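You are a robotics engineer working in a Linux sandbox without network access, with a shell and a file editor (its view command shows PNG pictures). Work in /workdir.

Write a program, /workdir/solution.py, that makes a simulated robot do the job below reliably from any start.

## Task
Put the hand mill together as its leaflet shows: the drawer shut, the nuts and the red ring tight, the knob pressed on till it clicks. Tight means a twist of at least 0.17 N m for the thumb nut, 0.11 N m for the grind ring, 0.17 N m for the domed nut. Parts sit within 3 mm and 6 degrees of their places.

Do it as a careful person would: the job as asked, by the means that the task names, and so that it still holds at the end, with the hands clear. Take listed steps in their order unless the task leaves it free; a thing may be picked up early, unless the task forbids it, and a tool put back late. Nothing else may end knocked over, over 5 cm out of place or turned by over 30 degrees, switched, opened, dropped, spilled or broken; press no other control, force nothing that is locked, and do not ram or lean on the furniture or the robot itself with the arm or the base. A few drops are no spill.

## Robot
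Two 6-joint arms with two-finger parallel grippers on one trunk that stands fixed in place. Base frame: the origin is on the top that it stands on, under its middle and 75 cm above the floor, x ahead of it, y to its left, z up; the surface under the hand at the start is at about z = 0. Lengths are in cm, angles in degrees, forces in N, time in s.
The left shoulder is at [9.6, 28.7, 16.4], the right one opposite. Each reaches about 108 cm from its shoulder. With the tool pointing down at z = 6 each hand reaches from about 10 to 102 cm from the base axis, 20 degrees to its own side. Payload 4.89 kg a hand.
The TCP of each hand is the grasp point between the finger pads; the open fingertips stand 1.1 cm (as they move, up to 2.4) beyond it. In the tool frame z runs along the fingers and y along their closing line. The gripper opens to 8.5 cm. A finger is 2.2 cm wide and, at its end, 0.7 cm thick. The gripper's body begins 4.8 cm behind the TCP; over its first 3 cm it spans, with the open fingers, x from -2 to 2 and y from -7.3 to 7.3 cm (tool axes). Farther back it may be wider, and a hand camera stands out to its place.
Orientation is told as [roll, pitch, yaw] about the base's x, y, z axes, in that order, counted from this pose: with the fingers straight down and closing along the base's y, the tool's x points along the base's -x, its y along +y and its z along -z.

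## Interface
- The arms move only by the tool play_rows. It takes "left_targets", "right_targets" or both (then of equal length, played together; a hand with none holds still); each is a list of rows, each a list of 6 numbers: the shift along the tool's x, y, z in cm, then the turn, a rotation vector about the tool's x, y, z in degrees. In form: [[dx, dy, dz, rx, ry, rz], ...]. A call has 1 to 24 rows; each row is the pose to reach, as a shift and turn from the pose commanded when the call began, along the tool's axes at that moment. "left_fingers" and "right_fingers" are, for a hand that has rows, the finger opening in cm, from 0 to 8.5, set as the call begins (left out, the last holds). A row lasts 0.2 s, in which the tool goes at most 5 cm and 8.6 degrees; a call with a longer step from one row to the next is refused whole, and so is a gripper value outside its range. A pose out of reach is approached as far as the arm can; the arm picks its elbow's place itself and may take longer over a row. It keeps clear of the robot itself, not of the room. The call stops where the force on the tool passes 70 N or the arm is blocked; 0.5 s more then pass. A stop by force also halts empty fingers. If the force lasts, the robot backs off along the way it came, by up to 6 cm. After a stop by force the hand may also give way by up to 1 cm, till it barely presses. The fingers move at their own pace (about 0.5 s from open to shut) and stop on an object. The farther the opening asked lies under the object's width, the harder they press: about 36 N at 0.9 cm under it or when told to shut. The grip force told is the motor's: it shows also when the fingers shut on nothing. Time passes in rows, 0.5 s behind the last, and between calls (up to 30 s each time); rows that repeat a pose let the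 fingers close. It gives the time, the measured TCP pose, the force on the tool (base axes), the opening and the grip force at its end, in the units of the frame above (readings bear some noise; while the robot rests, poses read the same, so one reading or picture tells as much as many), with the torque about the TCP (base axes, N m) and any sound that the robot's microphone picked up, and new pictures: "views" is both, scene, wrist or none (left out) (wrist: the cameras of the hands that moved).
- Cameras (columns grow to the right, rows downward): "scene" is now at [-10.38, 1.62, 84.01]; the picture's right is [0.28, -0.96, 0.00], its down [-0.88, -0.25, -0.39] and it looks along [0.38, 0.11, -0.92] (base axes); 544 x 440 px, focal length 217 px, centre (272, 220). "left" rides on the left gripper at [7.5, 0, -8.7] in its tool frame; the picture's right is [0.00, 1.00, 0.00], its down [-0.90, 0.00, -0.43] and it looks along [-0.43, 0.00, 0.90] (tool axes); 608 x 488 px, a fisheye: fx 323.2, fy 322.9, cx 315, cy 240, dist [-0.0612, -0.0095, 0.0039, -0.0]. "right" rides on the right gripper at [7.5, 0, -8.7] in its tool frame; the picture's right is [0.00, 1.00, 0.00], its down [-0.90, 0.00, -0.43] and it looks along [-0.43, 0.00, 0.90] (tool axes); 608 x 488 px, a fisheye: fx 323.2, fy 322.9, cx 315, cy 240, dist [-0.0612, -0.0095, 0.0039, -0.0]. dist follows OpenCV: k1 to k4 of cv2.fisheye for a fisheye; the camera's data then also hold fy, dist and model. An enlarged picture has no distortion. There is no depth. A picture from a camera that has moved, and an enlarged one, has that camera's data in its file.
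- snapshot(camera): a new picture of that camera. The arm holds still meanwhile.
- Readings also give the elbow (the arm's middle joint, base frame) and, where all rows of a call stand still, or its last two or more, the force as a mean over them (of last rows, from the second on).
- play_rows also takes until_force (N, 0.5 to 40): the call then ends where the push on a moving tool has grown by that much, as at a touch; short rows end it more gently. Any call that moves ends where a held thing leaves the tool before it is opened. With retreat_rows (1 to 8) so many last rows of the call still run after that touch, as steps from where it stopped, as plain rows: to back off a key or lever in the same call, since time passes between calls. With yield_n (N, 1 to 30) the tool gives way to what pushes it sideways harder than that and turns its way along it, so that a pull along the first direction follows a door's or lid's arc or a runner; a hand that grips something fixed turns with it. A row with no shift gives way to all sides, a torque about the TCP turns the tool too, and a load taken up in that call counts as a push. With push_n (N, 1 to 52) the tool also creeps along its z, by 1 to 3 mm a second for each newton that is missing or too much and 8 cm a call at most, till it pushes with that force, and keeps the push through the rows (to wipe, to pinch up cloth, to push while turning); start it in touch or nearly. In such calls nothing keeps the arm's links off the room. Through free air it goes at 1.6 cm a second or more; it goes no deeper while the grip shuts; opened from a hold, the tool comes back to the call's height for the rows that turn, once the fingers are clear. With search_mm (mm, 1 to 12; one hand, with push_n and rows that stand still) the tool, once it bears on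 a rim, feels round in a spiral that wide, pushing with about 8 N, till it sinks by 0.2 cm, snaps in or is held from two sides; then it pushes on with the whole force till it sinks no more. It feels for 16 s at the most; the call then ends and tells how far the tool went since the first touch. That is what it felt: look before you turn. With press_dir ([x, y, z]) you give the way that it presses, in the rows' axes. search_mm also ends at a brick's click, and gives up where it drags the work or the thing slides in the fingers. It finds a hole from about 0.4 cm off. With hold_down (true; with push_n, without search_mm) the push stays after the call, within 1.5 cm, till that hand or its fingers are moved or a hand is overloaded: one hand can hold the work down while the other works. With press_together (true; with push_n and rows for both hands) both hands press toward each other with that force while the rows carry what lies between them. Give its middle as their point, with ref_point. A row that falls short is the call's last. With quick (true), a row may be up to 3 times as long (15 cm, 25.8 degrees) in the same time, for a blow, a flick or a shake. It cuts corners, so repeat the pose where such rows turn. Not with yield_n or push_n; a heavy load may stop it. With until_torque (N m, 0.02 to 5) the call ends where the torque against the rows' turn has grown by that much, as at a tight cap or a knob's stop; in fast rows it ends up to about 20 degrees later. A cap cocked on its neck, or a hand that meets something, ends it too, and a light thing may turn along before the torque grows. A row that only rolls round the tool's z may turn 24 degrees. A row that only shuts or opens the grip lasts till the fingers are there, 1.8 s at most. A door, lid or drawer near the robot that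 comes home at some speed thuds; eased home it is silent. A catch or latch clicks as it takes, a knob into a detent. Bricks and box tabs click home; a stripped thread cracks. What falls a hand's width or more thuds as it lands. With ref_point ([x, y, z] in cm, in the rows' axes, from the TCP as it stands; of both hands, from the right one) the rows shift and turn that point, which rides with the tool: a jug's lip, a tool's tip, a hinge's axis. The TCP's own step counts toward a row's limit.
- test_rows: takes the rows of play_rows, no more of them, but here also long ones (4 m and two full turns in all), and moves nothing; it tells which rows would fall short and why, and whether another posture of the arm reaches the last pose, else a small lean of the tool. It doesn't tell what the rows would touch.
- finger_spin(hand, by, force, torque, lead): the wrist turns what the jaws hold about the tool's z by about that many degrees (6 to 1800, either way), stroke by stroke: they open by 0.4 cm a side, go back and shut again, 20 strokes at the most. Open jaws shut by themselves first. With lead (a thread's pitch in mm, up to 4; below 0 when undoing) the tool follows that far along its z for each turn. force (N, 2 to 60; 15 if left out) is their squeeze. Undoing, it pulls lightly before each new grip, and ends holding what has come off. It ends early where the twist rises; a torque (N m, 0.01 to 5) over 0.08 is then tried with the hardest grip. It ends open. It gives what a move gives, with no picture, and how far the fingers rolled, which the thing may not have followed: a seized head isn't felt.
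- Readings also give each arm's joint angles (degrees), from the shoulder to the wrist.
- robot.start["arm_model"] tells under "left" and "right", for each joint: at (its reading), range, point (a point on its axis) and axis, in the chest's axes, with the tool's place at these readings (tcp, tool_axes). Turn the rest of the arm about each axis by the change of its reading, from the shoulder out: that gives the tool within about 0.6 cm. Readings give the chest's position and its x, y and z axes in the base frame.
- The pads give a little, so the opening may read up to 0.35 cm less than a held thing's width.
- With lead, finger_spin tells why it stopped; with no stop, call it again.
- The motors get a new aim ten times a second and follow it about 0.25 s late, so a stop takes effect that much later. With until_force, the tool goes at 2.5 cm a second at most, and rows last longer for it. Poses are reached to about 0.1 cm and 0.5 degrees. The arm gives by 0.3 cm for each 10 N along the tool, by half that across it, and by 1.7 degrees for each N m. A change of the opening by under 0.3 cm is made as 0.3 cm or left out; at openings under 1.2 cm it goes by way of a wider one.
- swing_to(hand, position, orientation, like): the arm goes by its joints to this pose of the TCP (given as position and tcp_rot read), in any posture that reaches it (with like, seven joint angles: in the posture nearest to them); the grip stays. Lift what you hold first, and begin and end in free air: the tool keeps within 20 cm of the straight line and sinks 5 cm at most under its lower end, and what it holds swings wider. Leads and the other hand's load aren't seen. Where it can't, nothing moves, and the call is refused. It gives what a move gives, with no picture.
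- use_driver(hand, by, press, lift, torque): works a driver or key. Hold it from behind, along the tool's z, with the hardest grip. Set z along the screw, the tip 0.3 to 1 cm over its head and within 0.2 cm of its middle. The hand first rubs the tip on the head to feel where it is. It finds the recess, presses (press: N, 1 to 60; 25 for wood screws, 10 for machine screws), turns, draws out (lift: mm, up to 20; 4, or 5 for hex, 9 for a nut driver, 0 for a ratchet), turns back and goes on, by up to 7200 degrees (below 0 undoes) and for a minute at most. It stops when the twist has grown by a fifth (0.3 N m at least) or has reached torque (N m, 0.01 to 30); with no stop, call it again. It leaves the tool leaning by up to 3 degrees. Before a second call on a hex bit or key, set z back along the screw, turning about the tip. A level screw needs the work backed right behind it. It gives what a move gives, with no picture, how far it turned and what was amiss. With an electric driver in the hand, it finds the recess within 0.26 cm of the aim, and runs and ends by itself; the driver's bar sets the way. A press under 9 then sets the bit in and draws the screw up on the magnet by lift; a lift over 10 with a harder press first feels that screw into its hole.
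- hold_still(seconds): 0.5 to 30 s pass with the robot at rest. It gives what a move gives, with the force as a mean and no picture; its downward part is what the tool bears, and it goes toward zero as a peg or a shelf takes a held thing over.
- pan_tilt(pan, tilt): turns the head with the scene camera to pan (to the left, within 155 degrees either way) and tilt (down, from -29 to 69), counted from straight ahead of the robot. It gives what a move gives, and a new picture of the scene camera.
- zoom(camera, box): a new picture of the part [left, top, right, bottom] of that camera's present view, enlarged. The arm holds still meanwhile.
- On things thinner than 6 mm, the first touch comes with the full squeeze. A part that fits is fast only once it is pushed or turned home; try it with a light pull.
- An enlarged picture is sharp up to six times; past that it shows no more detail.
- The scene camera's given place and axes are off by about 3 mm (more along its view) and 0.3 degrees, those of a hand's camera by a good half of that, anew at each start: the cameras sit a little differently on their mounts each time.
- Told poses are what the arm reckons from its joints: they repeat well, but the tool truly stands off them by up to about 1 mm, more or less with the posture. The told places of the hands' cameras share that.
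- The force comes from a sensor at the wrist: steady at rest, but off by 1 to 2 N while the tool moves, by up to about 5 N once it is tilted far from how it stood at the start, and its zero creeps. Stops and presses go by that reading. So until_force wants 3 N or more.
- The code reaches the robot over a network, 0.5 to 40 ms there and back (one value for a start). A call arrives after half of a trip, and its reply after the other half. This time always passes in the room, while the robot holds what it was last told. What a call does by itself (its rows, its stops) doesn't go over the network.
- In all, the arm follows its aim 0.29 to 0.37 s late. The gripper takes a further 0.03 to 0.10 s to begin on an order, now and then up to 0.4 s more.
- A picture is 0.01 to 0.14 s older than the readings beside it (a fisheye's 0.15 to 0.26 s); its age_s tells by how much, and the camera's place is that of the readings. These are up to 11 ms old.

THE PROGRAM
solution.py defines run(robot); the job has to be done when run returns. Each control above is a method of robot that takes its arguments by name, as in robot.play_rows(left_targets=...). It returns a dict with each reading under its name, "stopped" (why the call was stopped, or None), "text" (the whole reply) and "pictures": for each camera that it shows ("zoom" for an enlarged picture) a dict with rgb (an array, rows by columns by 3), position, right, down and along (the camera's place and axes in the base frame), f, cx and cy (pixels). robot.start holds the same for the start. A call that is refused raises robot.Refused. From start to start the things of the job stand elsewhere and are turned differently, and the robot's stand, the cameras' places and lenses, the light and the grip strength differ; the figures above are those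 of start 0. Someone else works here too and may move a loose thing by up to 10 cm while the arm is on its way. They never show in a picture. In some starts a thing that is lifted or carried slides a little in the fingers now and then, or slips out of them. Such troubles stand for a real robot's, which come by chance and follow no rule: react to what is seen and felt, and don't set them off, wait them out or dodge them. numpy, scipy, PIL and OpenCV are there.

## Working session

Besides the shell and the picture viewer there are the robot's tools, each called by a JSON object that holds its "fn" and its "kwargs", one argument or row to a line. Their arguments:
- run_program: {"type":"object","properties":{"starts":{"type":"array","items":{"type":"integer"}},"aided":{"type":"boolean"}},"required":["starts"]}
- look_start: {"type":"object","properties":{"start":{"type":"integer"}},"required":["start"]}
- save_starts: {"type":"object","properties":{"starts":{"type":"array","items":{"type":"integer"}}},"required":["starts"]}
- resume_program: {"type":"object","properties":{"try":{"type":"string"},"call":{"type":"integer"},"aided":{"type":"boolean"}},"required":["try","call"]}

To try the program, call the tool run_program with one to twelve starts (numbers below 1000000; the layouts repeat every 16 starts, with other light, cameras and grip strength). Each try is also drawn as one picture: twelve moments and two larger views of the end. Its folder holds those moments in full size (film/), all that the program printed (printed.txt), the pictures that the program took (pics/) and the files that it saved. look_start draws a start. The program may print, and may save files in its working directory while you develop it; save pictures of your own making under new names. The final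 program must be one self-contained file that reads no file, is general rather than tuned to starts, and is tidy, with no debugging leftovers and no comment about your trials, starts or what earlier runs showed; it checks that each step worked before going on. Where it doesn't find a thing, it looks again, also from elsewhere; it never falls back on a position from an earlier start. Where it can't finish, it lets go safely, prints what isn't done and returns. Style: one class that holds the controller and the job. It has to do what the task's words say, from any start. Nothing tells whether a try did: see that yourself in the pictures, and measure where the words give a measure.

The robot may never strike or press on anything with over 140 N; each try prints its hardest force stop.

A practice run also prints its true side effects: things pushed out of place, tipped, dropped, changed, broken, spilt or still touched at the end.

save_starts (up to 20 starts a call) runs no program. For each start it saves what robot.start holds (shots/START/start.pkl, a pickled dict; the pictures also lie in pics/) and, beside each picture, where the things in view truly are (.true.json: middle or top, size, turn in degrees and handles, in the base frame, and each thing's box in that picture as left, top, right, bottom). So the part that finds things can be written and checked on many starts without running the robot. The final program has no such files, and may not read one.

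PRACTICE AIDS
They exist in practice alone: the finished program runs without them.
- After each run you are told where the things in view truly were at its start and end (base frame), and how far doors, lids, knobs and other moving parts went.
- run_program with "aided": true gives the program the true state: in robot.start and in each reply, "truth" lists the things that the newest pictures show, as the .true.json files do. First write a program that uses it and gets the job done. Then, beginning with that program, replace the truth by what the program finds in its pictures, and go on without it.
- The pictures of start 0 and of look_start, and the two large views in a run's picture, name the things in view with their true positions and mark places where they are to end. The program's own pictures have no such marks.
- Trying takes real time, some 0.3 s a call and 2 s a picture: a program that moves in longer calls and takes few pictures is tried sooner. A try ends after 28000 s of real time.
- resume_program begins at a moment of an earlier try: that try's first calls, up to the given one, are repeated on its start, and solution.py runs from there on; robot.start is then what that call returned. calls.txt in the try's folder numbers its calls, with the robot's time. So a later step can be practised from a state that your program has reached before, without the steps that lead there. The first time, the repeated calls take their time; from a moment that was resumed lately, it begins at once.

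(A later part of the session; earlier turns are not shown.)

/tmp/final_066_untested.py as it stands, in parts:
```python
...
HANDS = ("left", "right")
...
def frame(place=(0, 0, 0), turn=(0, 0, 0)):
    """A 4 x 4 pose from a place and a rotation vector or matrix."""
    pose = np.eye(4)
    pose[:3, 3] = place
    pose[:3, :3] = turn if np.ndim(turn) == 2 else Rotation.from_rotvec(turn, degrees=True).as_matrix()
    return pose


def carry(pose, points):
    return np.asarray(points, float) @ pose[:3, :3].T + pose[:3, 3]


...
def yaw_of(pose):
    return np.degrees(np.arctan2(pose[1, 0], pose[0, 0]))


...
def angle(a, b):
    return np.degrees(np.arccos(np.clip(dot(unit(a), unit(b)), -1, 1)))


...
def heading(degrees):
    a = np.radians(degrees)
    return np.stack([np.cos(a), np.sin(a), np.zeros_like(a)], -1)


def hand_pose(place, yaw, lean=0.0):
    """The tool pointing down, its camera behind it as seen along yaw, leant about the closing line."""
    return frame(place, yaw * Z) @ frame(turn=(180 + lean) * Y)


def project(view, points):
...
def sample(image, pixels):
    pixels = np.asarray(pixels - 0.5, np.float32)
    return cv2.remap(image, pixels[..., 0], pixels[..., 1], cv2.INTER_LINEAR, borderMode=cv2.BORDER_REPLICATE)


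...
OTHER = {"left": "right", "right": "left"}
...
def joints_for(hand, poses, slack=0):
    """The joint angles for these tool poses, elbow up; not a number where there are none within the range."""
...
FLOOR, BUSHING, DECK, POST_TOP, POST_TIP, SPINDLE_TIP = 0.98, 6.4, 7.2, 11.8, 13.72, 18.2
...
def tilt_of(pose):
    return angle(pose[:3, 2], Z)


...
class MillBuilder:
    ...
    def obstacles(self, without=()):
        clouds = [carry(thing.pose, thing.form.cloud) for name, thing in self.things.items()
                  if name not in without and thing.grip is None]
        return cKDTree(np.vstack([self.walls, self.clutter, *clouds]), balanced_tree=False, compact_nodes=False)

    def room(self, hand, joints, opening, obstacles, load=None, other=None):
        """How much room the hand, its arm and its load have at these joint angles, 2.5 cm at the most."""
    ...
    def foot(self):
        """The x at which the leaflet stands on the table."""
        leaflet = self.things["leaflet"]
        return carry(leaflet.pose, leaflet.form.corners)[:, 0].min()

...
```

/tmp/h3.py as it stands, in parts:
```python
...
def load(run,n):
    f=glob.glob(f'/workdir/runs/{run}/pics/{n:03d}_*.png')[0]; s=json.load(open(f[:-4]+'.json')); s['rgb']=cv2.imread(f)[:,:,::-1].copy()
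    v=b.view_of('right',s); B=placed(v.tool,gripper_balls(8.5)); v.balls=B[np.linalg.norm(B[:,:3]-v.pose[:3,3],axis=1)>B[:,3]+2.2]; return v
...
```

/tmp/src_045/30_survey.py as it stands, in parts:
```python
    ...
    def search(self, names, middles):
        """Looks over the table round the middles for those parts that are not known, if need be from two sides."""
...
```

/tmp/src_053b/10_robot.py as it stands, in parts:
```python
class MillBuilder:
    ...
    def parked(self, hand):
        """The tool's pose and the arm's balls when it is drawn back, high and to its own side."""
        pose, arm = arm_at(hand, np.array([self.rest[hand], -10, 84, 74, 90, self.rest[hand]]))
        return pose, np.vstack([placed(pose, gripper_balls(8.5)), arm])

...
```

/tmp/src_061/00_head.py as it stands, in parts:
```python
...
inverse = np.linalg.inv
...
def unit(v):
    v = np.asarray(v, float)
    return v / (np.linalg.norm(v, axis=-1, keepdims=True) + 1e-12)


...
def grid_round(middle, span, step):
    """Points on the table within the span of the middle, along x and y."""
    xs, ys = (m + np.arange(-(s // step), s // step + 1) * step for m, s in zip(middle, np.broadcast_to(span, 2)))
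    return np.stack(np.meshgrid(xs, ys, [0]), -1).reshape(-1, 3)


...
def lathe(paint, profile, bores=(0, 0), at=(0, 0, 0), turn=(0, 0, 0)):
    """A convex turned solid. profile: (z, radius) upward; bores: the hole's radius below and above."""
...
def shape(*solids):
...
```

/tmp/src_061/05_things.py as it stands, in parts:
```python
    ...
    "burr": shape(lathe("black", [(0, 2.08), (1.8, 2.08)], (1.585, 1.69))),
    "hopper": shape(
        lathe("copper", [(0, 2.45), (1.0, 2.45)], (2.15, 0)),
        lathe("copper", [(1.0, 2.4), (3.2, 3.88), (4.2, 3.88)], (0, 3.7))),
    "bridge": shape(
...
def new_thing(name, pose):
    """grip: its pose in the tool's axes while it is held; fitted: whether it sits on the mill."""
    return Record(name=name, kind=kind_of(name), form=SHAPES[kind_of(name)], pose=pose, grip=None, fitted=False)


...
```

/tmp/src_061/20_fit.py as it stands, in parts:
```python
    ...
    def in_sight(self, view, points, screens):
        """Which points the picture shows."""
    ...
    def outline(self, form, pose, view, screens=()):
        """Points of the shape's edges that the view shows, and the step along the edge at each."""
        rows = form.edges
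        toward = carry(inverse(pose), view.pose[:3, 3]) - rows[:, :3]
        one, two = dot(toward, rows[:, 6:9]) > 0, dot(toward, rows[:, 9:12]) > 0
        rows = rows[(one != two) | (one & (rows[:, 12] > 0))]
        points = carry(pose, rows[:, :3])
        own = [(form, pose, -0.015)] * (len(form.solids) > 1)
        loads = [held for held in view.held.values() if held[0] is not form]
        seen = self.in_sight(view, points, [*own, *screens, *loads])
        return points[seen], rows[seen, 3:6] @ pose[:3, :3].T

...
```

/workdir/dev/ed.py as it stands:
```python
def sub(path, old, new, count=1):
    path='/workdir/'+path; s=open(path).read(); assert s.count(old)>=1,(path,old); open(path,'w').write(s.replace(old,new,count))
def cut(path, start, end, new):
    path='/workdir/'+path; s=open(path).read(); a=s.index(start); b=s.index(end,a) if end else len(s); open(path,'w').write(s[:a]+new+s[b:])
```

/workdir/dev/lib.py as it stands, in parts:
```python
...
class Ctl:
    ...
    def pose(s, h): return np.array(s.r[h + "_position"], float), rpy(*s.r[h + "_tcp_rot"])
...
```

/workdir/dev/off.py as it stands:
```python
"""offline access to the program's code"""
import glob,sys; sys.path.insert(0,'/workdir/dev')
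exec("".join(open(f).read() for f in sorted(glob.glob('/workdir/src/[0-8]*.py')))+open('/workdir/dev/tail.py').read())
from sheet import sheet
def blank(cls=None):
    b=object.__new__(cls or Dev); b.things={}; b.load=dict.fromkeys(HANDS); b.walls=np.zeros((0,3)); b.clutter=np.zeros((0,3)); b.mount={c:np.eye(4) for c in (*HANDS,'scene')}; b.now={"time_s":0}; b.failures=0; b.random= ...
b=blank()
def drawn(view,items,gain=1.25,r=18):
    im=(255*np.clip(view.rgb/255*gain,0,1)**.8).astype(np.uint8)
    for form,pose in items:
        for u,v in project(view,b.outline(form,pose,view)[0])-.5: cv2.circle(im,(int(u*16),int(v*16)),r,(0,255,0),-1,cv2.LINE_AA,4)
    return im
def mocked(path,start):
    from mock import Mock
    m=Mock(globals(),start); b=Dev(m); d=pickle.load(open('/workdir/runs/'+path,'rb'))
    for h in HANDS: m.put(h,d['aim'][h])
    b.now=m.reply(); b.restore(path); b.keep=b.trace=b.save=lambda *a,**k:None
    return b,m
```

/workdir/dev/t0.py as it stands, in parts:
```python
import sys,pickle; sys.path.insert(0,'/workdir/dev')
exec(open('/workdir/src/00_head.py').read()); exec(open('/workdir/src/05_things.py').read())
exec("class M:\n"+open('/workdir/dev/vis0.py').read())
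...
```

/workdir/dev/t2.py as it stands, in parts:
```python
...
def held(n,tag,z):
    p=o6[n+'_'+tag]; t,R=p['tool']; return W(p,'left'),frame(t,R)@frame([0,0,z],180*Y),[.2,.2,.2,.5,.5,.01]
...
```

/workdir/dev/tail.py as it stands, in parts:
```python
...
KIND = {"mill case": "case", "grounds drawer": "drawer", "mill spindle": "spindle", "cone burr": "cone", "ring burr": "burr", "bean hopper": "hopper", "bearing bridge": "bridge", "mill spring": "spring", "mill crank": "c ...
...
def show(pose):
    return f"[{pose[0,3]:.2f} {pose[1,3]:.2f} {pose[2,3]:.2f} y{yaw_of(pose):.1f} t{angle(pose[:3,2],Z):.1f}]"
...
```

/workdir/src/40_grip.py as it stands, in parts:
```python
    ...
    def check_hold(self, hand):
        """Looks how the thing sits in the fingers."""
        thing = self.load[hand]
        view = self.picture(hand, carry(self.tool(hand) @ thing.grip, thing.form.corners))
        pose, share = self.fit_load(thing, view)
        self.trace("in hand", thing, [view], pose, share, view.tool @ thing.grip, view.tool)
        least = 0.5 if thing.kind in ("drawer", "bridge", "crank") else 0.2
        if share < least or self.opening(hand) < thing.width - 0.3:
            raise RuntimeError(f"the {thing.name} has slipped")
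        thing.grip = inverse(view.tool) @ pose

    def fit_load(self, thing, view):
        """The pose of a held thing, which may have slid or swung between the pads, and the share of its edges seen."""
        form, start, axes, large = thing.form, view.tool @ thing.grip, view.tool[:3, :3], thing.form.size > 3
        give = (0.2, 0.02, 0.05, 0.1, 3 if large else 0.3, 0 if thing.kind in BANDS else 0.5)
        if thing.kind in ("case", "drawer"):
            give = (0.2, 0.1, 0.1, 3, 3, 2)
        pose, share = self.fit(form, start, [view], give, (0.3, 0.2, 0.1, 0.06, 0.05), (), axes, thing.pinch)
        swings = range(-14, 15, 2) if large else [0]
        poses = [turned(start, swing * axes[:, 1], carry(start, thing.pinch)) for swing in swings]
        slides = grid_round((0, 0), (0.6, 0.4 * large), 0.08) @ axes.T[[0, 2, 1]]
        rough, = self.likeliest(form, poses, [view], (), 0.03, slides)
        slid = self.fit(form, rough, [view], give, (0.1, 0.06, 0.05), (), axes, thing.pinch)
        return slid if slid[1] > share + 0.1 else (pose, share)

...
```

View /workdir/pics/a.png

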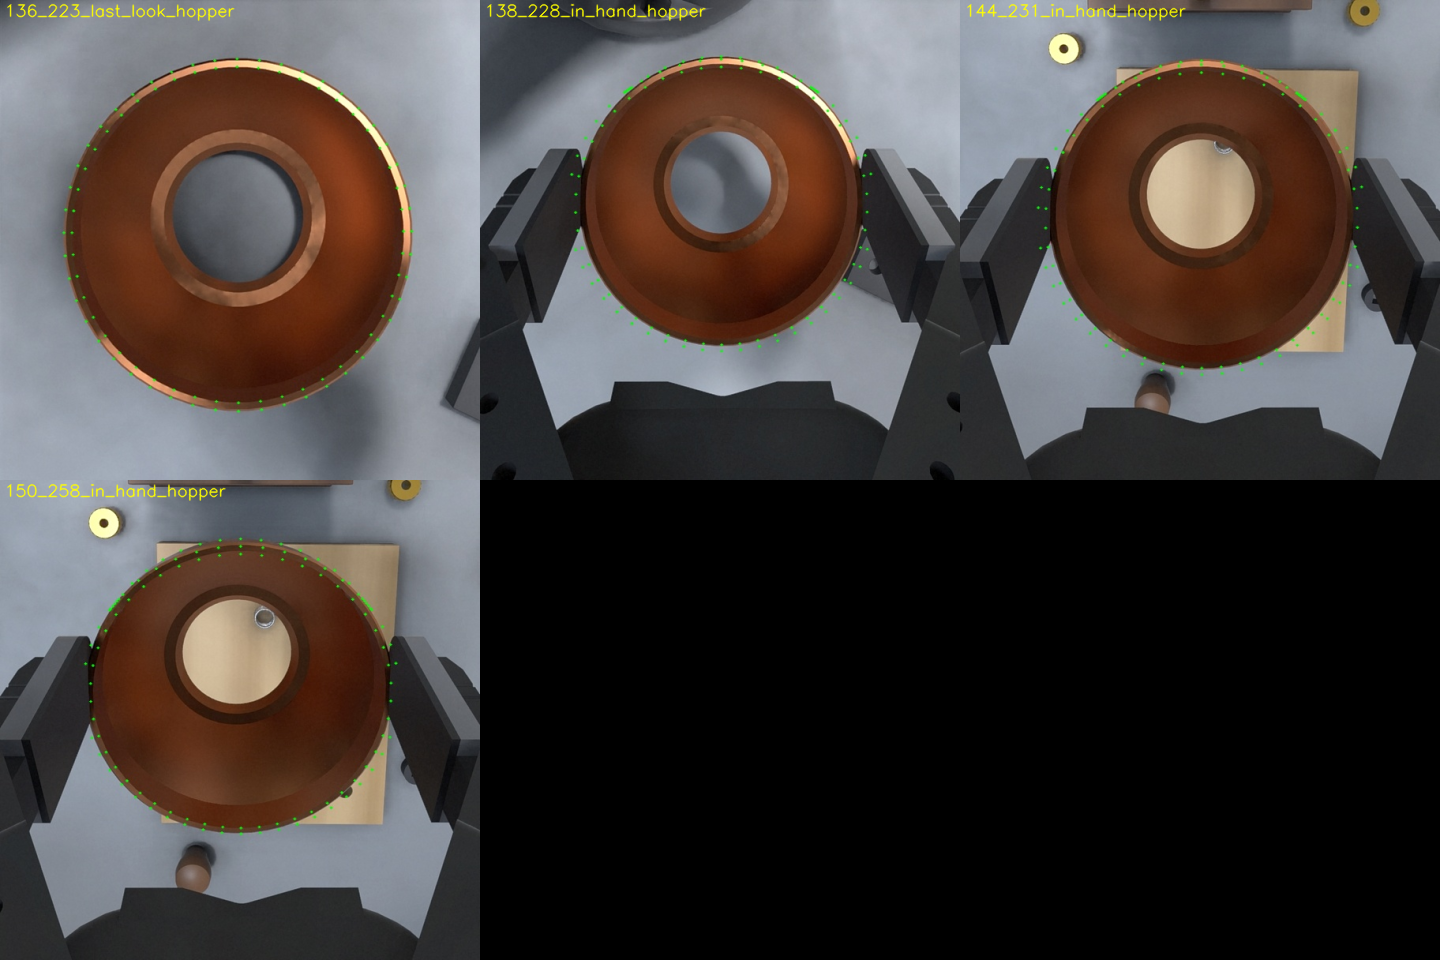

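```bash
cd /workdir; sed -n 95,257p src/00_head.py
```

```text
def project(view, points):
    q = (points - view.pose[:3, 3]) @ view.pose[:3, :3]
    if view.dist is None:
        gain = 1 / np.maximum(q[..., 2], 1e-3)
    else:
        r = np.hypot(q[..., 0], q[..., 1]) + 1e-9
        t = np.arctan2(r, q[..., 2])
        gain = t * np.polyval([*view.dist[::-1], 1], np.minimum(t, 1.3) ** 2) / r
    return view.centre + view.f * q[..., :2] * gain[..., None]


def sight(view, pixels):
    """Unit rays through these pixels."""
    xy = (np.asarray(pixels, float) - view.centre) / view.f
    r = np.linalg.norm(xy, axis=-1, keepdims=True) + 1e-9
    t = np.arctan(r)
    for _ in range(0 if view.dist is None else 8):
        t = r / np.polyval([*view.dist[::-1], 1], np.minimum(t, 1.3) ** 2)
    return np.concatenate([xy / r * np.sin(t), np.cos(t)], -1) @ view.pose[:3, :3].T


def at_height(view, pixels, z):
    rays, eye = sight(view, pixels), view.pose[:3, 3]
    return eye + rays * ((z - eye[2]) / np.minimum(rays[..., 2:], -1e-3))


def sample(image, pixels):
    pixels = np.asarray(pixels - 0.5, np.float32)
    return cv2.remap(image, pixels[..., 0], pixels[..., 1], cv2.INTER_LINEAR, borderMode=cv2.BORDER_REPLICATE)


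def grid_round(middle, span, step):
    """Points on the table within the span of the middle, along x and y."""
    xs, ys = (m + np.arange(-(s // step), s // step + 1) * step for m, s in zip(middle, np.broadcast_to(span, 2)))
    return np.stack(np.meshgrid(xs, ys, [0]), -1).reshape(-1, 3)


def ramp(value, low, high):
    return np.clip((value - low) / (high - low), 0, 1)


# ------------------------------------------------------------------ solids
def solid(paint, corners, edges, skin, cloud, pose=np.eye(4)):
    """Edge rows: point, step along the edge, normals of both faces, sharp. Skin rows: point, normal, area.
    The cloud covers the surface densely."""
    def posed(rows):
        rows = np.array(rows, float)
        vectors = rows[:, :-1].reshape(len(rows), -1, 3) @ pose[:3, :3].T
        vectors[:, 0] += pose[:3, 3]
        return np.column_stack([vectors.reshape(len(rows), -1), rows[:, -1]])
    corners = carry(pose, corners)
    planes = np.unique(ConvexHull(corners).equations.round(6), axis=0)
    return Record(paint=paint, corners=corners, planes=planes, edges=posed(edges), skin=posed(skin),
                  cloud=carry(pose, cloud))


def spread(low, high, step):
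    count = max(1, int(abs(high - low) / step + 0.7))
    return low + (np.arange(count) + 0.5) / count * (high - low), (high - low) / count


def lathe(paint, profile, bores=(0, 0), at=(0, 0, 0), turn=(0, 0, 0)):
    """A convex turned solid. profile: (z, radius) upward; bores: the hole's radius below and above."""
    count = 48
    out, mid = heading(np.arange(count) * 360 / count), heading((np.arange(count) + 0.5) * 360 / count)
    along = np.cross(Z, out) * 2 * np.pi / count
    slopes = [-Z[[0, 2]]] + [unit([b[0] - a[0], a[1] - b[1]]) for a, b in itertools.pairwise(profile)] + [Z[[0, 2]]]
    edges, skin = [], []

    def rows(*columns):
        return list(np.column_stack([np.broadcast_to(c, (count, np.shape(c)[-1])) for c in columns]))
    for (z, r), (a, b) in zip(profile, itertools.pairwise(slopes)):
        edges += rows(out * r + z * Z, along * r, out * a[0] + a[1] * Z, out * b[0] + b[1] * Z, [a @ b < 0.85])
    for ((z0, r0), (z1, r1)), n in zip(itertools.pairwise(profile), slopes[1:]):
        parts, step = spread(0, 1, 0.2 / np.hypot(z1 - z0, r1 - r0))
        for s in parts:
            r, z = r0 + s * (r1 - r0), z0 + s * (z1 - z0)
            rise = (out * (r1 - r0) + (z1 - z0) * Z) * step
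            edges += rows(out * r + z * Z, rise, mid * n[0] + n[1] * Z, np.roll(mid, 1, 0) * n[0] + n[1] * Z, [0])
            skin += rows(out * r + z * Z, out * n[0] + n[1] * Z, [np.linalg.norm(rise[0]) * r * np.pi / 6])[::4]
    for (z, r), bore, n in zip((profile[0], profile[-1]), bores, (-Z, Z)):
        if bore:
            edges += rows(out * bore + z * Z, along * bore, n, n, [1])
        radii, step = spread(bore, r, 0.35)
        for radius in radii:
            skin += rows(out * radius + z * Z, n, [step * radius * np.pi / 6])[::4]
    corners = np.vstack([out[::3] * r + z * Z for z, r in profile])
    return solid(paint, corners, edges, skin, [row[:3] for row in edges + skin], frame(at, turn))


def block(paint, xs, ys, zs, holes=()):
    """A box; holes: (x, y, radius) of bores along z."""
    spans, axes = np.array([xs, ys, zs], float), np.eye(3)
    step = max(0.2, np.ptp(spans, axis=1).max() / 30)
    edges, skin = [], []
    for i, j, k in ((0, 1, 2), (1, 2, 0), (2, 0, 1)):
        places, length = spread(*spans[i], step)
        for a, b in itertools.product((0, 1), repeat=2):
            start = spans[j, a] * axes[j] + spans[k, b] * axes[k]
            edges += [[*(start + s * axes[i]), *(length * axes[i]), *((2 * a - 1) * axes[j]),
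                       *((2 * b - 1) * axes[k]), 1] for s in places]
        (us, du), (vs, dv) = spread(*spans[j], 2.5 * step), spread(*spans[k], 2.5 * step)
        for a, u, v in itertools.product((0, 1), us, vs):
            point = spans[i, a] * axes[i] + u * axes[j] + v * axes[k]
            if all(np.hypot(point[0] - x, point[1] - y) > r for x, y, r in holes):
                skin.append([*point, *((2 * a - 1) * axes[i]), du * dv])
    for (x, y, r), z, out in itertools.product(holes, (0, 1), heading(np.arange(0, 360, 10))):
        normal = (2 * z - 1) * Z
        edges.append([*(r * out + [x, y, zs[z]]), *(np.cross(Z, out) * r * np.pi / 18), *normal, *normal, 1])
    pitch = np.clip(0.3, step / 2, step)
    grid = np.stack(np.meshgrid(*(np.linspace(a, b, int((b - a) / pitch) + 2) for a, b in spans)), -1)
    cloud = grid[((grid == spans[:, 0]) | (grid == spans[:, 1])).any(-1)]
    for x, y, r in holes:
        cloud = cloud[np.hypot(cloud[:, 0] - x, cloud[:, 1] - y) > r]
    return solid(paint, list(itertools.product(*spans)), edges, skin, cloud)


def shape(*solids):
    corners = np.vstack([s.corners for s in solids])
    middle = (corners.min(0) + corners.max(0)) / 2
    return Record(solids=solids, corners=corners, middle=middle, size=np.linalg.norm(corners - middle, axis=1).max(),
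                  planes=np.vstack([s.planes for s in solids]), edges=np.vstack([s.edges for s in solids]),
                  firsts=np.cumsum([0] + [len(s.planes) for s in solids[:-1]]),
                  skin=np.vstack([s.skin for s in solids]), cloud=np.vstack([s.cloud for s in solids]),
                  paints=np.concatenate([[s.paint] * len(s.skin) for s in solids]))


def thinned(points, count):
    """So many of the points, spread evenly, and how far the others lie from them at most."""
    picks, gaps = [], np.full(len(points), np.inf)
    while len(picks) < count:
        picks.append(points[gaps.argmax()])
        gaps = np.minimum(gaps, np.linalg.norm(points - picks[-1], axis=1))
    return np.array(picks), gaps.max()


def distance(form, pose, points):
    """How far the points are outside the shape, at least; below 0 inside it."""
    local = (points - pose[:3, 3]) @ pose[:3, :3]
    return np.maximum.reduceat(local @ form.planes[:, :3].T + form.planes[:, 3], form.firsts, axis=-1).min(-1)


def seamless(form):
    """The shape without the edges at which its solids join flush."""
    points, one, two = form.edges[:, :3], 0.02 * form.edges[:, 6:9], 0.02 * form.edges[:, 9:12]
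    left, right, out = (distance(form, np.eye(4), points + step) < 0 for step in (one - two, two - one, one + two))
    form.edges = form.edges[out | ~(left | right)]
    return form


def hidden(form, pose, points, eye, margin=-0.015):
    """Which of the points the shape, grown by the margin, hides from the eye."""
    normals, offsets = form.planes[:, :3] @ pose[:3, :3].T, form.planes[:, 3] - margin
    near = (points - pose[:3, 3]) @ normals.T + offsets
    far = (eye - pose[:3, 3]) @ normals.T + offsets
    share = near / (near - far + 1e-12)
    enter = np.where(near > 0, np.where(far < 0, share, 2), 0)
    leave = np.where((near <= 0) & (far > 0), share, 1)
    return (np.maximum.reduceat(enter, form.firsts, axis=1) < np.minimum.reduceat(leave, form.firsts, axis=1)).any(1)
```

```bash
cd /workdir; cat > /tmp/ih.py <<'EOF'
import re,glob,numpy as np,collections
np.set_printoptions(precision=2,suppress=True,linewidth=200)
D=collections.defaultdict(list)
for f in sorted(glob.glob('/workdir/runs/05[2-9]*/log.txt')+glob.glob('/workdir/runs/06*/log.txt')):
    for l in open(f):
        m=re.search(r'in hand (.+?) \[.*? t([\d.]+)\] share ([\d.]+) moved \[(.*?)\] \[(.*?)\] \| true err \[(.*?)\] yaw \S+ tilt (\d+)',l)
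        if m:
            e=np.array(m[6].split(),float); D[m[1].split()[-1]].append((float(m[3]),np.linalg.norm(e),float(m[2])-float(m[7]),f.split('/')[-2],np.array(m[4].split(),float),e))
for k,r in D.items():
    good=[x[0] for x in r if x[1]<.35]
    print(k,len(r),'good',np.percentile(good,(0,2,10,50)))
    for x in r:
        if .35<=x[1]<3 and x[0]>.2 and k not in('spindle','case'): print('     ',x[3],'share',x[0],'err',x[5],'dt %.0f'%x[2],'moved',x[4])
EOF
python /tmp/ih.py | head -70
```

```text
drawer 125 good [0.6  0.64 0.7  0.75]
      059_start146 share 0.37 err [-2.27 -0.27 -0.4 ] dt -6 moved [ 0.04 -0.06  0.28]
spindle 115 good [0.53 0.54 0.6  0.71]
cone 134 good [0.13 0.3  0.43 0.58]
burr 122 good [0.48 0.65 0.83 0.91]
hopper 118 good [0.53 0.66 0.79 0.88]
      066_start176 share 0.38 err [ 0.15 -0.18 -0.93] dt 12 moved [0.44 0.   0.75]
      066_start176 share 0.34 err [ 0.07 -0.4  -0.88] dt -11 moved [-0.01  0.    0.03]
      066_start176 share 0.54 err [-0.04 -0.2  -0.42] dt 3 moved [0.14 0.01 0.54]
      066_start188 share 0.46 err [-0.27 -0.02 -0.62] dt 9 moved [-0.88  0.01 -0.08]
bridge 133 good [0.7  0.78 0.83 0.87]
      053_start132 share 0.21 err [ 0.01  0.14 -0.79] dt 1 moved [0.2  0.   0.01]
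      063_start2008 share 0.42 err [ 0.09 -0.39 -0.48] dt 11 moved [0.62 0.   0.39]
nut 204 good [0.33 0.37 0.4  0.48]
ring 100 good [0.53 0.56 0.6  0.69]
spring 98 good [0.5  0.53 0.59 0.71]
collar 101 good [0.3  0.47 0.58 0.71]
crank 106 good [0.51 0.58 0.68 0.74]
dome 111 good [0.28 0.45 0.55 0.65]
      052_start126 share 0.3 err [-0.15  0.2  -0.27] dt 0 moved [ 0.29 -0.    0.01]
knob 102 good [0.27 0.39 0.44 0.51]
case 19 good [0.41 0.41 0.45 0.5 ]
```

```bash
cd /workdir; cat > /tmp/thr.py <<'EOF'
exec(open('/workdir/dev/off.py').read())
fs=sorted(glob.glob('runs/06*/dbg/*last_look_hopper.pkl')+glob.glob('runs/06*/dbg/*in_hand_hopper.pkl'))+sorted(glob.glob('runs/06*/dbg/*judge_hopper.pkl'))
rs=np.arange(1.3,2.8,.03); zs=np.arange(0.4,2.2,.05); A=np.zeros((len(zs),len(rs))); n=0
out=heading(np.arange(0,360,7.5))
for f in fs:
    d=pickle.load(open(f,'rb')); P=d['pose'] if 'pose' in d else d['found'].pose
    if '176' in f or '188' in f or tilt_of(P)>3: continue
    for v in d['views']:
        if angle(v.pose[:3,3]-P[:3,3],P[:3,2])>30: continue
        g=cv2.GaussianBlur(np.log(v.rgb.astype(np.float32)+8),(0,0),1); G=np.sqrt((cv2.Sobel(g,-1,1,0)**2+cv2.Sobel(g,-1,0,1)**2).sum(-1))
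        pts=rs[None,:,None,None]*out+zs[:,None,None,None]*Z
        A+=np.minimum(sample(G,project(v,carry(P,pts.reshape(-1,3))).reshape(-1,48,2)),1).mean(1).reshape(A.shape); n+=1
A/=n; print(n)
from scipy.ndimage import maximum_filter
for i,j in zip(*np.where((A==maximum_filter(A,5))&(A>.15))): print('z %.2f r %.2f %.2f'%(zs[i],rs[j],A[i,j]))
EOF
python /tmp/thr.py
```

```text
99
z 0.85 r 1.75 0.98
z 1.15 r 1.96 0.94
z 1.20 r 2.29 0.97
z 1.30 r 2.59 0.24
z 1.50 r 2.56 0.25
z 1.85 r 1.78 0.63
z 2.15 r 2.77 0.24
```

```bash
cd /workdir; cp -r src /tmp/src_066; cat > /tmp/p6.py <<'EOF'
import sys; sys.path.insert(0,'/workdir/dev')
from ed import *
sub('src/00_head.py','''def hidden(form, pose, points, eye''','''def hollowed(form, mouth, *rims):
    """The shape with round inner edges, marked by a sharpness of 2, that show through its mouth; each is (z, radius)."""
    out = heading(np.arange(0, 360, 7.5))
    for z, r in rims:
        sides = [unit((mouth[1] + side * r) * Z + side * (mouth[0] - z) * out) for side in (-1, 1)]
        rows = np.column_stack([out * r + z * Z, np.cross(Z, out) * r * np.pi / 24, *sides, np.full(len(out), 2)])
        form.edges = np.vstack([form.edges, rows])
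    return form


def hidden(form, pose, points, eye''')
sub('src/05_things.py','''    "hopper": shape(
        lathe("copper", [(0, 2.45), (1.0, 2.45)], (2.15, 0)),
        lathe("copper", [(1.0, 2.4), (3.2, 3.88), (4.2, 3.88)], (0, 3.7))),''','''    "hopper": hollowed(shape(
        lathe("copper", [(0, 2.45), (1.0, 2.45)], (2.15, 0)),
        lathe("copper", [(1.0, 2.4), (3.2, 3.88), (4.2, 3.88)], (0, 3.7))), (4.2, 3.7), (0.85, 1.75), (1.2, 2.29)),''')
cut('src/20_fit.py','''        rows = rows[(one != two) | (one & (rows[:, 12] > 0))]''','''        return points[seen], rows[seen, 3:6]''','''        rows = rows[np.where(rows[:, 12] > 1, one & two, (one != two) | (one & (rows[:, 12] > 0)))]
        points, loads = carry(pose, rows[:, :3]), [held for held in view.held.values() if held[0] is not form]
        seen = self.in_sight(view, points, [*screens, *loads])
        if len(form.solids) > 1:
            outer = seen & (rows[:, 12] < 2)
            seen[outer] = ~hidden(form, pose, points[outer], view.pose[:3, 3])
''')
sub('src/40_grip.py','''        slides = grid_round((0, 0), (0.6, 0.4 * large), 0.08) @ axes.T[[0, 2, 1]]''','''        slides = grid_round((0, 0), 1.5 if thing.kind == "hopper" else (0.6, 0.4 * large), 0.08) @ axes.T[[0, 2, 1]]''')
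sub('src/40_grip.py','''least = 0.5 if thing.kind in ("drawer", "bridge", "crank") else 0.2''','''least = 0.5 if thing.kind in ("drawer", "hopper", "bridge", "crank") else 0.2''')
EOF
python /tmp/p6.py; cat > /tmp/hop.py <<'EOF'
exec(open('/workdir/dev/off.py').read())
E=[];t0=time.time()
for f in sorted(glob.glob('/workdir/runs/0[56]*/dbg/*in_hand_hopper.pkl'))[-70:]:
    d=pickle.load(open(f,'rb')); v=d['views'][0]; v.held={}; th=new_thing(d['name'],d['before']); k=th.kind
    T=[t for t in d['truth'] or [] if KIND.get(t['name'])==k]
    if not T: continue
    t=T[0]; th.pinch=3.7*Z; th.grip=inverse(v.tool)@d['before']; row=[]
    for p,s in ((d['pose'],0),b.fit_load(th,v)): row.append((t['centre']-carry(p,th.form.middle),tilt_of(p),s))
    E.append([np.linalg.norm(row[0][0]),np.linalg.norm(row[1][0]),abs(row[0][1]-t['tilt']),abs(row[1][1]-t['tilt']),row[1][2]])
    if max(E[-1][:2])>.25 or max(E[-1][2:4])>2.5: print(f[14:27],f[-22:-19],'true tilt',t['tilt'],*[f"{e} t{a:.1f} s{s:.2f} |" for e,a,s in row])
print(np.percentile(E,(0,10,50,90),axis=0),(time.time()-t0)/len(E))
EOF
python /tmp/hop.py 2>&1 | tail -24
```

```text
066_start176/ 139 true tilt 1 [ 0.15 -0.18 -0.93] t12.7 s0.00 | [ 0.    0.01 -0.06] t0.7 s0.87 |
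066_start176/ 145 true tilt 12 [ 0.07 -0.4  -0.88] t0.9 s0.00 | [ 0.08 -0.01 -0.11] t12.1 s0.85 |
066_start176/ 151 true tilt 2 [-0.04 -0.2  -0.42] t5.0 s0.00 | [-0.02 -0.08 -0.2 ] t1.9 s0.52 |
066_start188/ 161 true tilt 0 [-0.27 -0.02 -0.62] t9.4 s0.00 | [ 0.03 -0.02 -0.04] t0.3 s0.79 |
[[0.02 0.02 0.03 0.04 0.52]
 [0.03 0.04 0.2  0.11 0.84]
 [0.07 0.07 0.51 0.3  0.9 ]
 [0.14 0.13 1.19 0.62 0.93]] 0.1080951316016061
```

```bash
cd /workdir; cat > /tmp/r184.py <<'EOF'
exec(open('/workdir/dev/off.py').read())
b,m=mocked('066_start184/state_4.pkl',8)
case=b.things['case'].pose; print(show(case), b.foot())
def pusher(y,lean,side=90): return hand_pose(carry(case, (0, y, FLOOR + 1.8)), yaw_of(case) + side, lean) @ frame((1.05*np.sign(side), 0, -2.3))
for h in HANDS:
  for side in (90,-90):
    for lean in (-10,-20,-35,-50):
        P=[pusher(y,lean*np.sign(side),side) for y in (-14,-11,-8)]
        j=joints_for(h,P); print(h,side,lean,b.room(h,j,0,b.obstacles(['drawer']),None,b.parked[OTHER[h]].balls), b.room(h,j,0,cKDTree(b.walls),None,b.parked[OTHER[h]].balls),j[0].round())
EOF
python /tmp/r184.py; grep -n "def hand_pose" -A6 src/*.py; grep -h "drawer gap" runs/06[136]*/log.txt | cut -c1-170 | head -12
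```

```text
[33.51 9.92 0.01 y110.9 t0.0] 54.31488040810058
left 90 -10 [2.29 2.29 1.41] [2.29 2.29 2.29] [  14.   17.  117.  125.   84. -146.]
left 90 -20 [-0.    1.98  1.98] [1.98 1.98 1.98] [  11.   20.  111.  114.   80. -150.]
left 90 -35 [-1.53 -0.78  1.54] [1.54 1.54 1.54] [   8.   27.  103.   98.   74. -156.]
left 90 -50 [-4.51 -3.35 -1.07] [0.22 1.17 1.17] [   6.   35.   94.   82.   70. -162.]
left -90 -10 [2.29 2.29 1.41] [2.29 2.29 2.29] [ 14.  17. 117. 125.  84.  34.]
left -90 -20 [1.98 1.98 1.98] [1.98 1.98 1.98] [ 11.  20. 111. 114.  80.  30.]
left -90 -35 [0.82 1.54 1.54] [1.54 1.54 1.54] [  8.  27. 103.  98.  74.  24.]
left -90 -50 [-4.51 -3.35 -0.94] [0.22 1.17 1.17] [ 6. 35. 94. 82. 70. 18.]
right 90 -10 [2.29 2.29 1.41] [2.29 2.29 2.29] [  42.   42.   74.  107.   86. -159.]
right 90 -20 [-0.    1.98  1.98] [1.98 1.98 1.98] [  41.   48.   64.   93.   83. -161.]
right 90 -35 [-1.53 -0.78  1.54] [1.54 1.54 1.54] [  39.   58.   45.   70.   80. -165.]
right 90 -50 [-5.94 -3.65 -1.39] [-1.37  1.17  1.17] [  38.   76.   13.   41.   77. -169.]
right -90 -10 [2.29 2.29 1.41] [2.29 2.29 2.29] [ 42.  42.  74. 107.  86.  21.]
right -90 -20 [1.98 1.98 1.98] [1.98 1.98 1.98] [41. 48. 64. 93. 83. 19.]
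right -90 -35 [0.37 1.54 1.54] [1.54 1.54 1.54] [39. 58. 45. 70. 80. 15.]
right -90 -50 [-5.94 -3.65 -1.39] [-1.37  1.17  1.17] [38. 76. 13. 41. 77. 11.]
src/00_head.py:92:def hand_pose(place, yaw, lean=0.0):
src/00_head.py-93-    """The tool pointing down, its camera behind it as seen along yaw, leant about the closing line."""
src/00_head.py-94-    return frame(place, yaw * Z) @ frame(turn=(180 + lean) * Y)
src/00_head.py-95-
src/00_head.py-96-
src/00_head.py-97-def project(view, points):
src/00_head.py-98-    q = (points - view.pose[:3, 3]) @ view.pose[:3, :3]
#139 391s/488 drawer gap drawer [27.35 13.31 0.98 y-85.1 t0.0] share 0.61 moved [ 0.12 -0.08 -0.25] [ 0.13 -0.08 -0.08] | true err [-0.16  0.17  0.03] yaw -85 tilt 0
#146 406s/499 drawer gap drawer [32.46 13.74 0.99 y-85.1 t0.0] share 0.61 moved [0. 0. 0.] [-0.  0.  0.] | true err [-0.16  0.13  0.02] yaw -85 tilt 0
#634 1438s/1365 drawer gap drawer [32.53 13.60 0.95 y-87.5 t0.0] share 0.52 moved [-0. -0. -0.] [-0. -0.  0.] | true err [-0.13  0.14  0.06] yaw -87 tilt 0
#146 390s/522 drawer gap drawer [31.83 14.97 1.02 y96.4 t0.0] share 0.81 moved [-0.08 -0.01 -0.15] [0.04 0.16 0.04] | true err [ 0.08  0.13 -0.01] yaw 97 tilt 0
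#153 404s/533 drawer gap drawer [26.69 14.48 1.00 y96.6 t0.0] share 0.67 moved [ 0.  0. -0.] [ 0. -0.  0.] | true err [0.02 0.02 0.01] yaw 97 tilt 0
#194 539s/685 drawer gap drawer [36.25 13.66 1.00 y53.0 t0.0] share 0.75 moved [ 0.05  0.05 -0.13] [ 0.25  0.2  -0.58] | true err [-0.07 -0.02  0.01] yaw 53 tilt 0
#201 554s/693 drawer gap drawer [32.30 16.58 0.98 y53.0 t0.0] share 0.69 moved [0. 0. 0.] [ 0. -0. -0.] | true err [-0.02  0.06  0.03] yaw 53 tilt 0
#770 1657s/1609 drawer gap drawer [32.50 16.39 0.97 y50.5 t0.0] share 0.88 moved [ 0. -0. -0.] [ 0.  0. -0.] | true err [0.01 0.08 0.04] yaw 51 tilt 0
#175 472s/636 drawer gap drawer [36.77 11.73 1.02 y114.1 t0.0] share 1.02 moved [-0.05 -0.12 -0.23] [ 0.1   0.03 -0.41] | true err [ 0.21  0.11 -0.01] yaw 114 tilt 0
#182 486s/645 drawer gap drawer [32.22 9.67 1.03 y113.9 t0.0] share 0.69 moved [-0.  0.  0.] [-0. -0.  0.] | true err [ 0.06  0.07 -0.02] yaw 114 tilt 0
#729 1568s/1531 drawer gap drawer [32.20 9.78 1.00 y105.2 t0.0] share 0.88 moved [ 0. -0.  0.] [ 0. -0. -0.] | true err [ 0.13 -0.02  0.01] yaw 105 tilt 0
#188 532s/715 drawer gap drawer [25.68 10.75 1.06 y-84.5 t0.0] share 0.87 moved [ 0.09  0.   -0.18] [-0.18  0.1   0.75] | true err [-0.29  0.04 -0.05] yaw -85 tilt 0
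```

```bash
cd /workdir; ls; wc -l src/*; cat src/60_job*
```

```text
dev
pics
runs
shots
solution.py
src
start0
   267 src/00_head.py
   131 src/03_arm.py
   217 src/05_things.py
   197 src/10_robot.py
   249 src/20_fit.py
   226 src/25_find.py
   204 src/30_survey.py
   221 src/40_grip.py
   246 src/50_mount.py
   220 src/55_screw.py
   152 src/60_job.py
  2330 total
    # ---------------------------------------------------------------- a place for the mill
    def blockers(self, poses):
        """For each loose part: whether it is in the way of the case at these poses, or of the drawer's lane."""
        moved, blockers = np.abs(poses - self.things["case"].pose).max((1, 2)) > 0, {}
        for name in filter(self.things.__contains__, CLARITY):
            thing = self.things[name]
            beside, before = bay_gaps(poses, carry(thing.pose, load_balls(thing.kind)[:, :3])).min(-1)
            blockers[name] = moved & (beside < 1.3) | (before < 1.0) & (name != "drawer")
        return blockers

    def case_spots(self):
        """Poses in which the case could be worked on, the handiest first; as a rule that is where it stands."""
        case = self.things["case"].pose
        poses = np.array([case, *(frame(place, (yaw_of(case) + yaw) * Z)
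                                  for place in self.work_places(1.5) for yaw in range(0, 360, 15))])
        fixed = self.standing(["case", *CLARITY])
        beside, before = np.hstack([bay_gaps(part, fixed).min(-1) for part in np.array_split(poses, 50)])
        changes = np.linalg.norm((poses - case)[:, :2, [0, 3]], axis=1) @ (0.8, 1 / 30)
        costs = (np.linalg.norm(poses[:, :2, 3] - (36, 8), axis=1) / 6 + changes + sum(self.blockers(poses).values())
                 - np.minimum(beside, 4) / 4 - np.minimum(before, 3) / 4)
        costs[0], beside[0] = -np.inf, np.inf
        shoulders = np.linalg.norm(poses[:, None, :2, 3] - BASES[:, :2], axis=-1).min(1)
        costs[(beside < 1.3) | (before < 0.7) | (shoulders < 26)] = np.inf
        while costs.min() < np.inf:
            best = costs.argmin()
            yield poses[best] if best else case
            costs[np.abs(poses - poses[best])[:, :2, [0, 3]].max(1) @ (8, 1) < 4.5] = np.inf

    def imagine(self, thing, plan):
        """Supposes that the plan, if there is one, has been carried out."""
        if plan:
            thing.pose = plan.put @ inverse(plan.grip.pose)
        return plan

    def hitches(self):
        """Goes through the job in thought, and names each step for which there would be no room."""
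        if not (self.pushing_hand() and self.choose_crank_yaw()):
            yield from ("drawer", "dome")
        for name in filter(self.things.__contains__, ["drawer", *PLACES]):
            thing, planner = self.things[name], self.plan_drawer if name == "drawer" else self.plan_seat
            if not planner(thing):
                if not (self.imagine(thing, self.plan_aside(thing)) and (tilt_of(thing.pose) > 5 or planner(thing))):
                    yield name
            thing.pose = self.bay @ (DRAWER_SHUT if name == "drawer" else self.seats(name)[0])
            if thing.kind in THREADS and not self.screwing_hands(name):
                yield name

    def rehearse(self, pose, most):
        """The moves that clear the way and bring the case to the pose, and how many hitches would remain."""
        real, self.things = self.things, {name: Record(**vars(thing)) for name, thing in self.things.items()}
        self.bay, case = pose, self.things["case"]
        moves = [(name, self.imagine(self.things[name], self.plan_aside(self.things[name])))
                 for name, blocks in self.blockers(pose[None]).items() if blocks[0]]
        if pose is not case.pose:
            moves.append(("case", self.imagine(case, self.plan(case, pose[None], 0))))
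        hitches = list(itertools.islice(self.hitches(), most)) if all(plan for _, plan in moves) else [None] * most
        self.say("spot", show(pose), [(name, bool(plan)) for name, plan in moves], hitches[:3])
        self.things, self.bay = real, None
        return moves, len(hitches)

    def make_room(self):
        """Finds a place for the mill with room for every step, and moves what has to be moved for that."""
        for name in ("drawer", *self.last_seen):
            self.located(name)
        best, fewest = None, 4
        for pose in itertools.islice(self.case_spots(), 14):
            moves, hitches = self.rehearse(pose, fewest)
            if hitches < fewest:
                best, fewest = moves, hitches
            if not fewest:
                break
        if best is None:
            raise RuntimeError("there is no room to work on the mill")
        for name, plan in best:
            self.shift(self.things[name], plan)
        self.bay = self.things["case"].pose
        if best:
            self.search_table()

    def regain_mill(self):
        """Finds the mill again after it has been moved."""
        views, case = self.overview(15, 66), self.things["case"]
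        mill = {name: self.things.pop(name) for name in self.fitted()}
        poses = self.candidates("case", views, [self.last_seen["case"]], 14)
        self.things.update(mill)
        for pose in poses[:1]:
            self.move_case(frame(pose[:3, 3], (yaw_of(case.pose) + wrap(yaw_of(pose) - yaw_of(case.pose), 90)) * Z))
        if not (views := self.look_round(carry(case.pose, case.form.corners), 31, ["case"])):
            raise RuntimeError("the mill cannot be seen")
        self.fit_case(views, 0)
        del self.last_seen["case"]

    # ---------------------------------------------------------------- the job
    def recover(self):
        """Backs both hands out of the work, and sets down what they still hold."""
        for hand in HANDS:
            thing, self.aim[hand] = self.load[hand], self.tool(hand)
            if thing:
                self.set_fingers(hand, 0)
            if thing and not self.holds(hand):
                self.let_go(hand)
                self.forget(thing)
            elif not thing and self.way_out[hand] is not None:
                self.set_fingers(hand, self.opening(hand) + 0.8)
            self.back_out(hand)
        for hand, thing in self.load.items():
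            if thing:
                self.set_down(hand, thing.home)
                self.forget(thing)
        if "case" in self.last_seen:
            self.regain_mill()

    def attempt(self, step, *arguments):
        """Does a step, recovering from what goes wrong and trying again. Returns the last trouble if it never works."""
        trouble = None
        for self.failures in range(7):
            try:
                if trouble:
                    self.recover()
                step(*arguments)
                return None
            except (RuntimeError, self.robot.Refused) as error:
                trouble = error
                print(f"trying again: {trouble}")
        return trouble

    def build(self):
        steps = [
            ("find the workplace", self.find_workplace),
            ("find the parts", self.search_table),
            ("make room", self.make_room),
            ("put the drawer in", self.insert_drawer),
            ("shut the drawer", self.shut_drawer),
            *((f"put the {name} in", self.put_on, name) for name in ("spindle", "cone", "burr", "hopper", "bridge")),
            *((f"screw the {name} tight", self.fasten, name) for name in ("first nut", "second nut", "ring")),
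            *((f"put the {name} on", self.put_on, name) for name in ("spring", "collar")),
            ("put the crank on", self.fit_crank),
            ("screw the domed nut tight", self.fasten_dome),
            ("press the knob on", self.press_knob),
            ("set the crank along the bridge", self.turn_crank),
            ("see that the drawer is shut", self.shut_drawer)]
        for number, (_, *step) in enumerate(steps):
            if self.skip(number, steps[number][0]): continue
            if trouble := self.attempt(*step):
                print(f"Stopped because {trouble}. Not done: {'; '.join(step[0] for step in steps[number:])}.")
                self.attempt(self.recover)
                break
        else:
            print("The hand mill is put together.")
        for hand in HANDS:
            self.attempt(self.park, hand)
```

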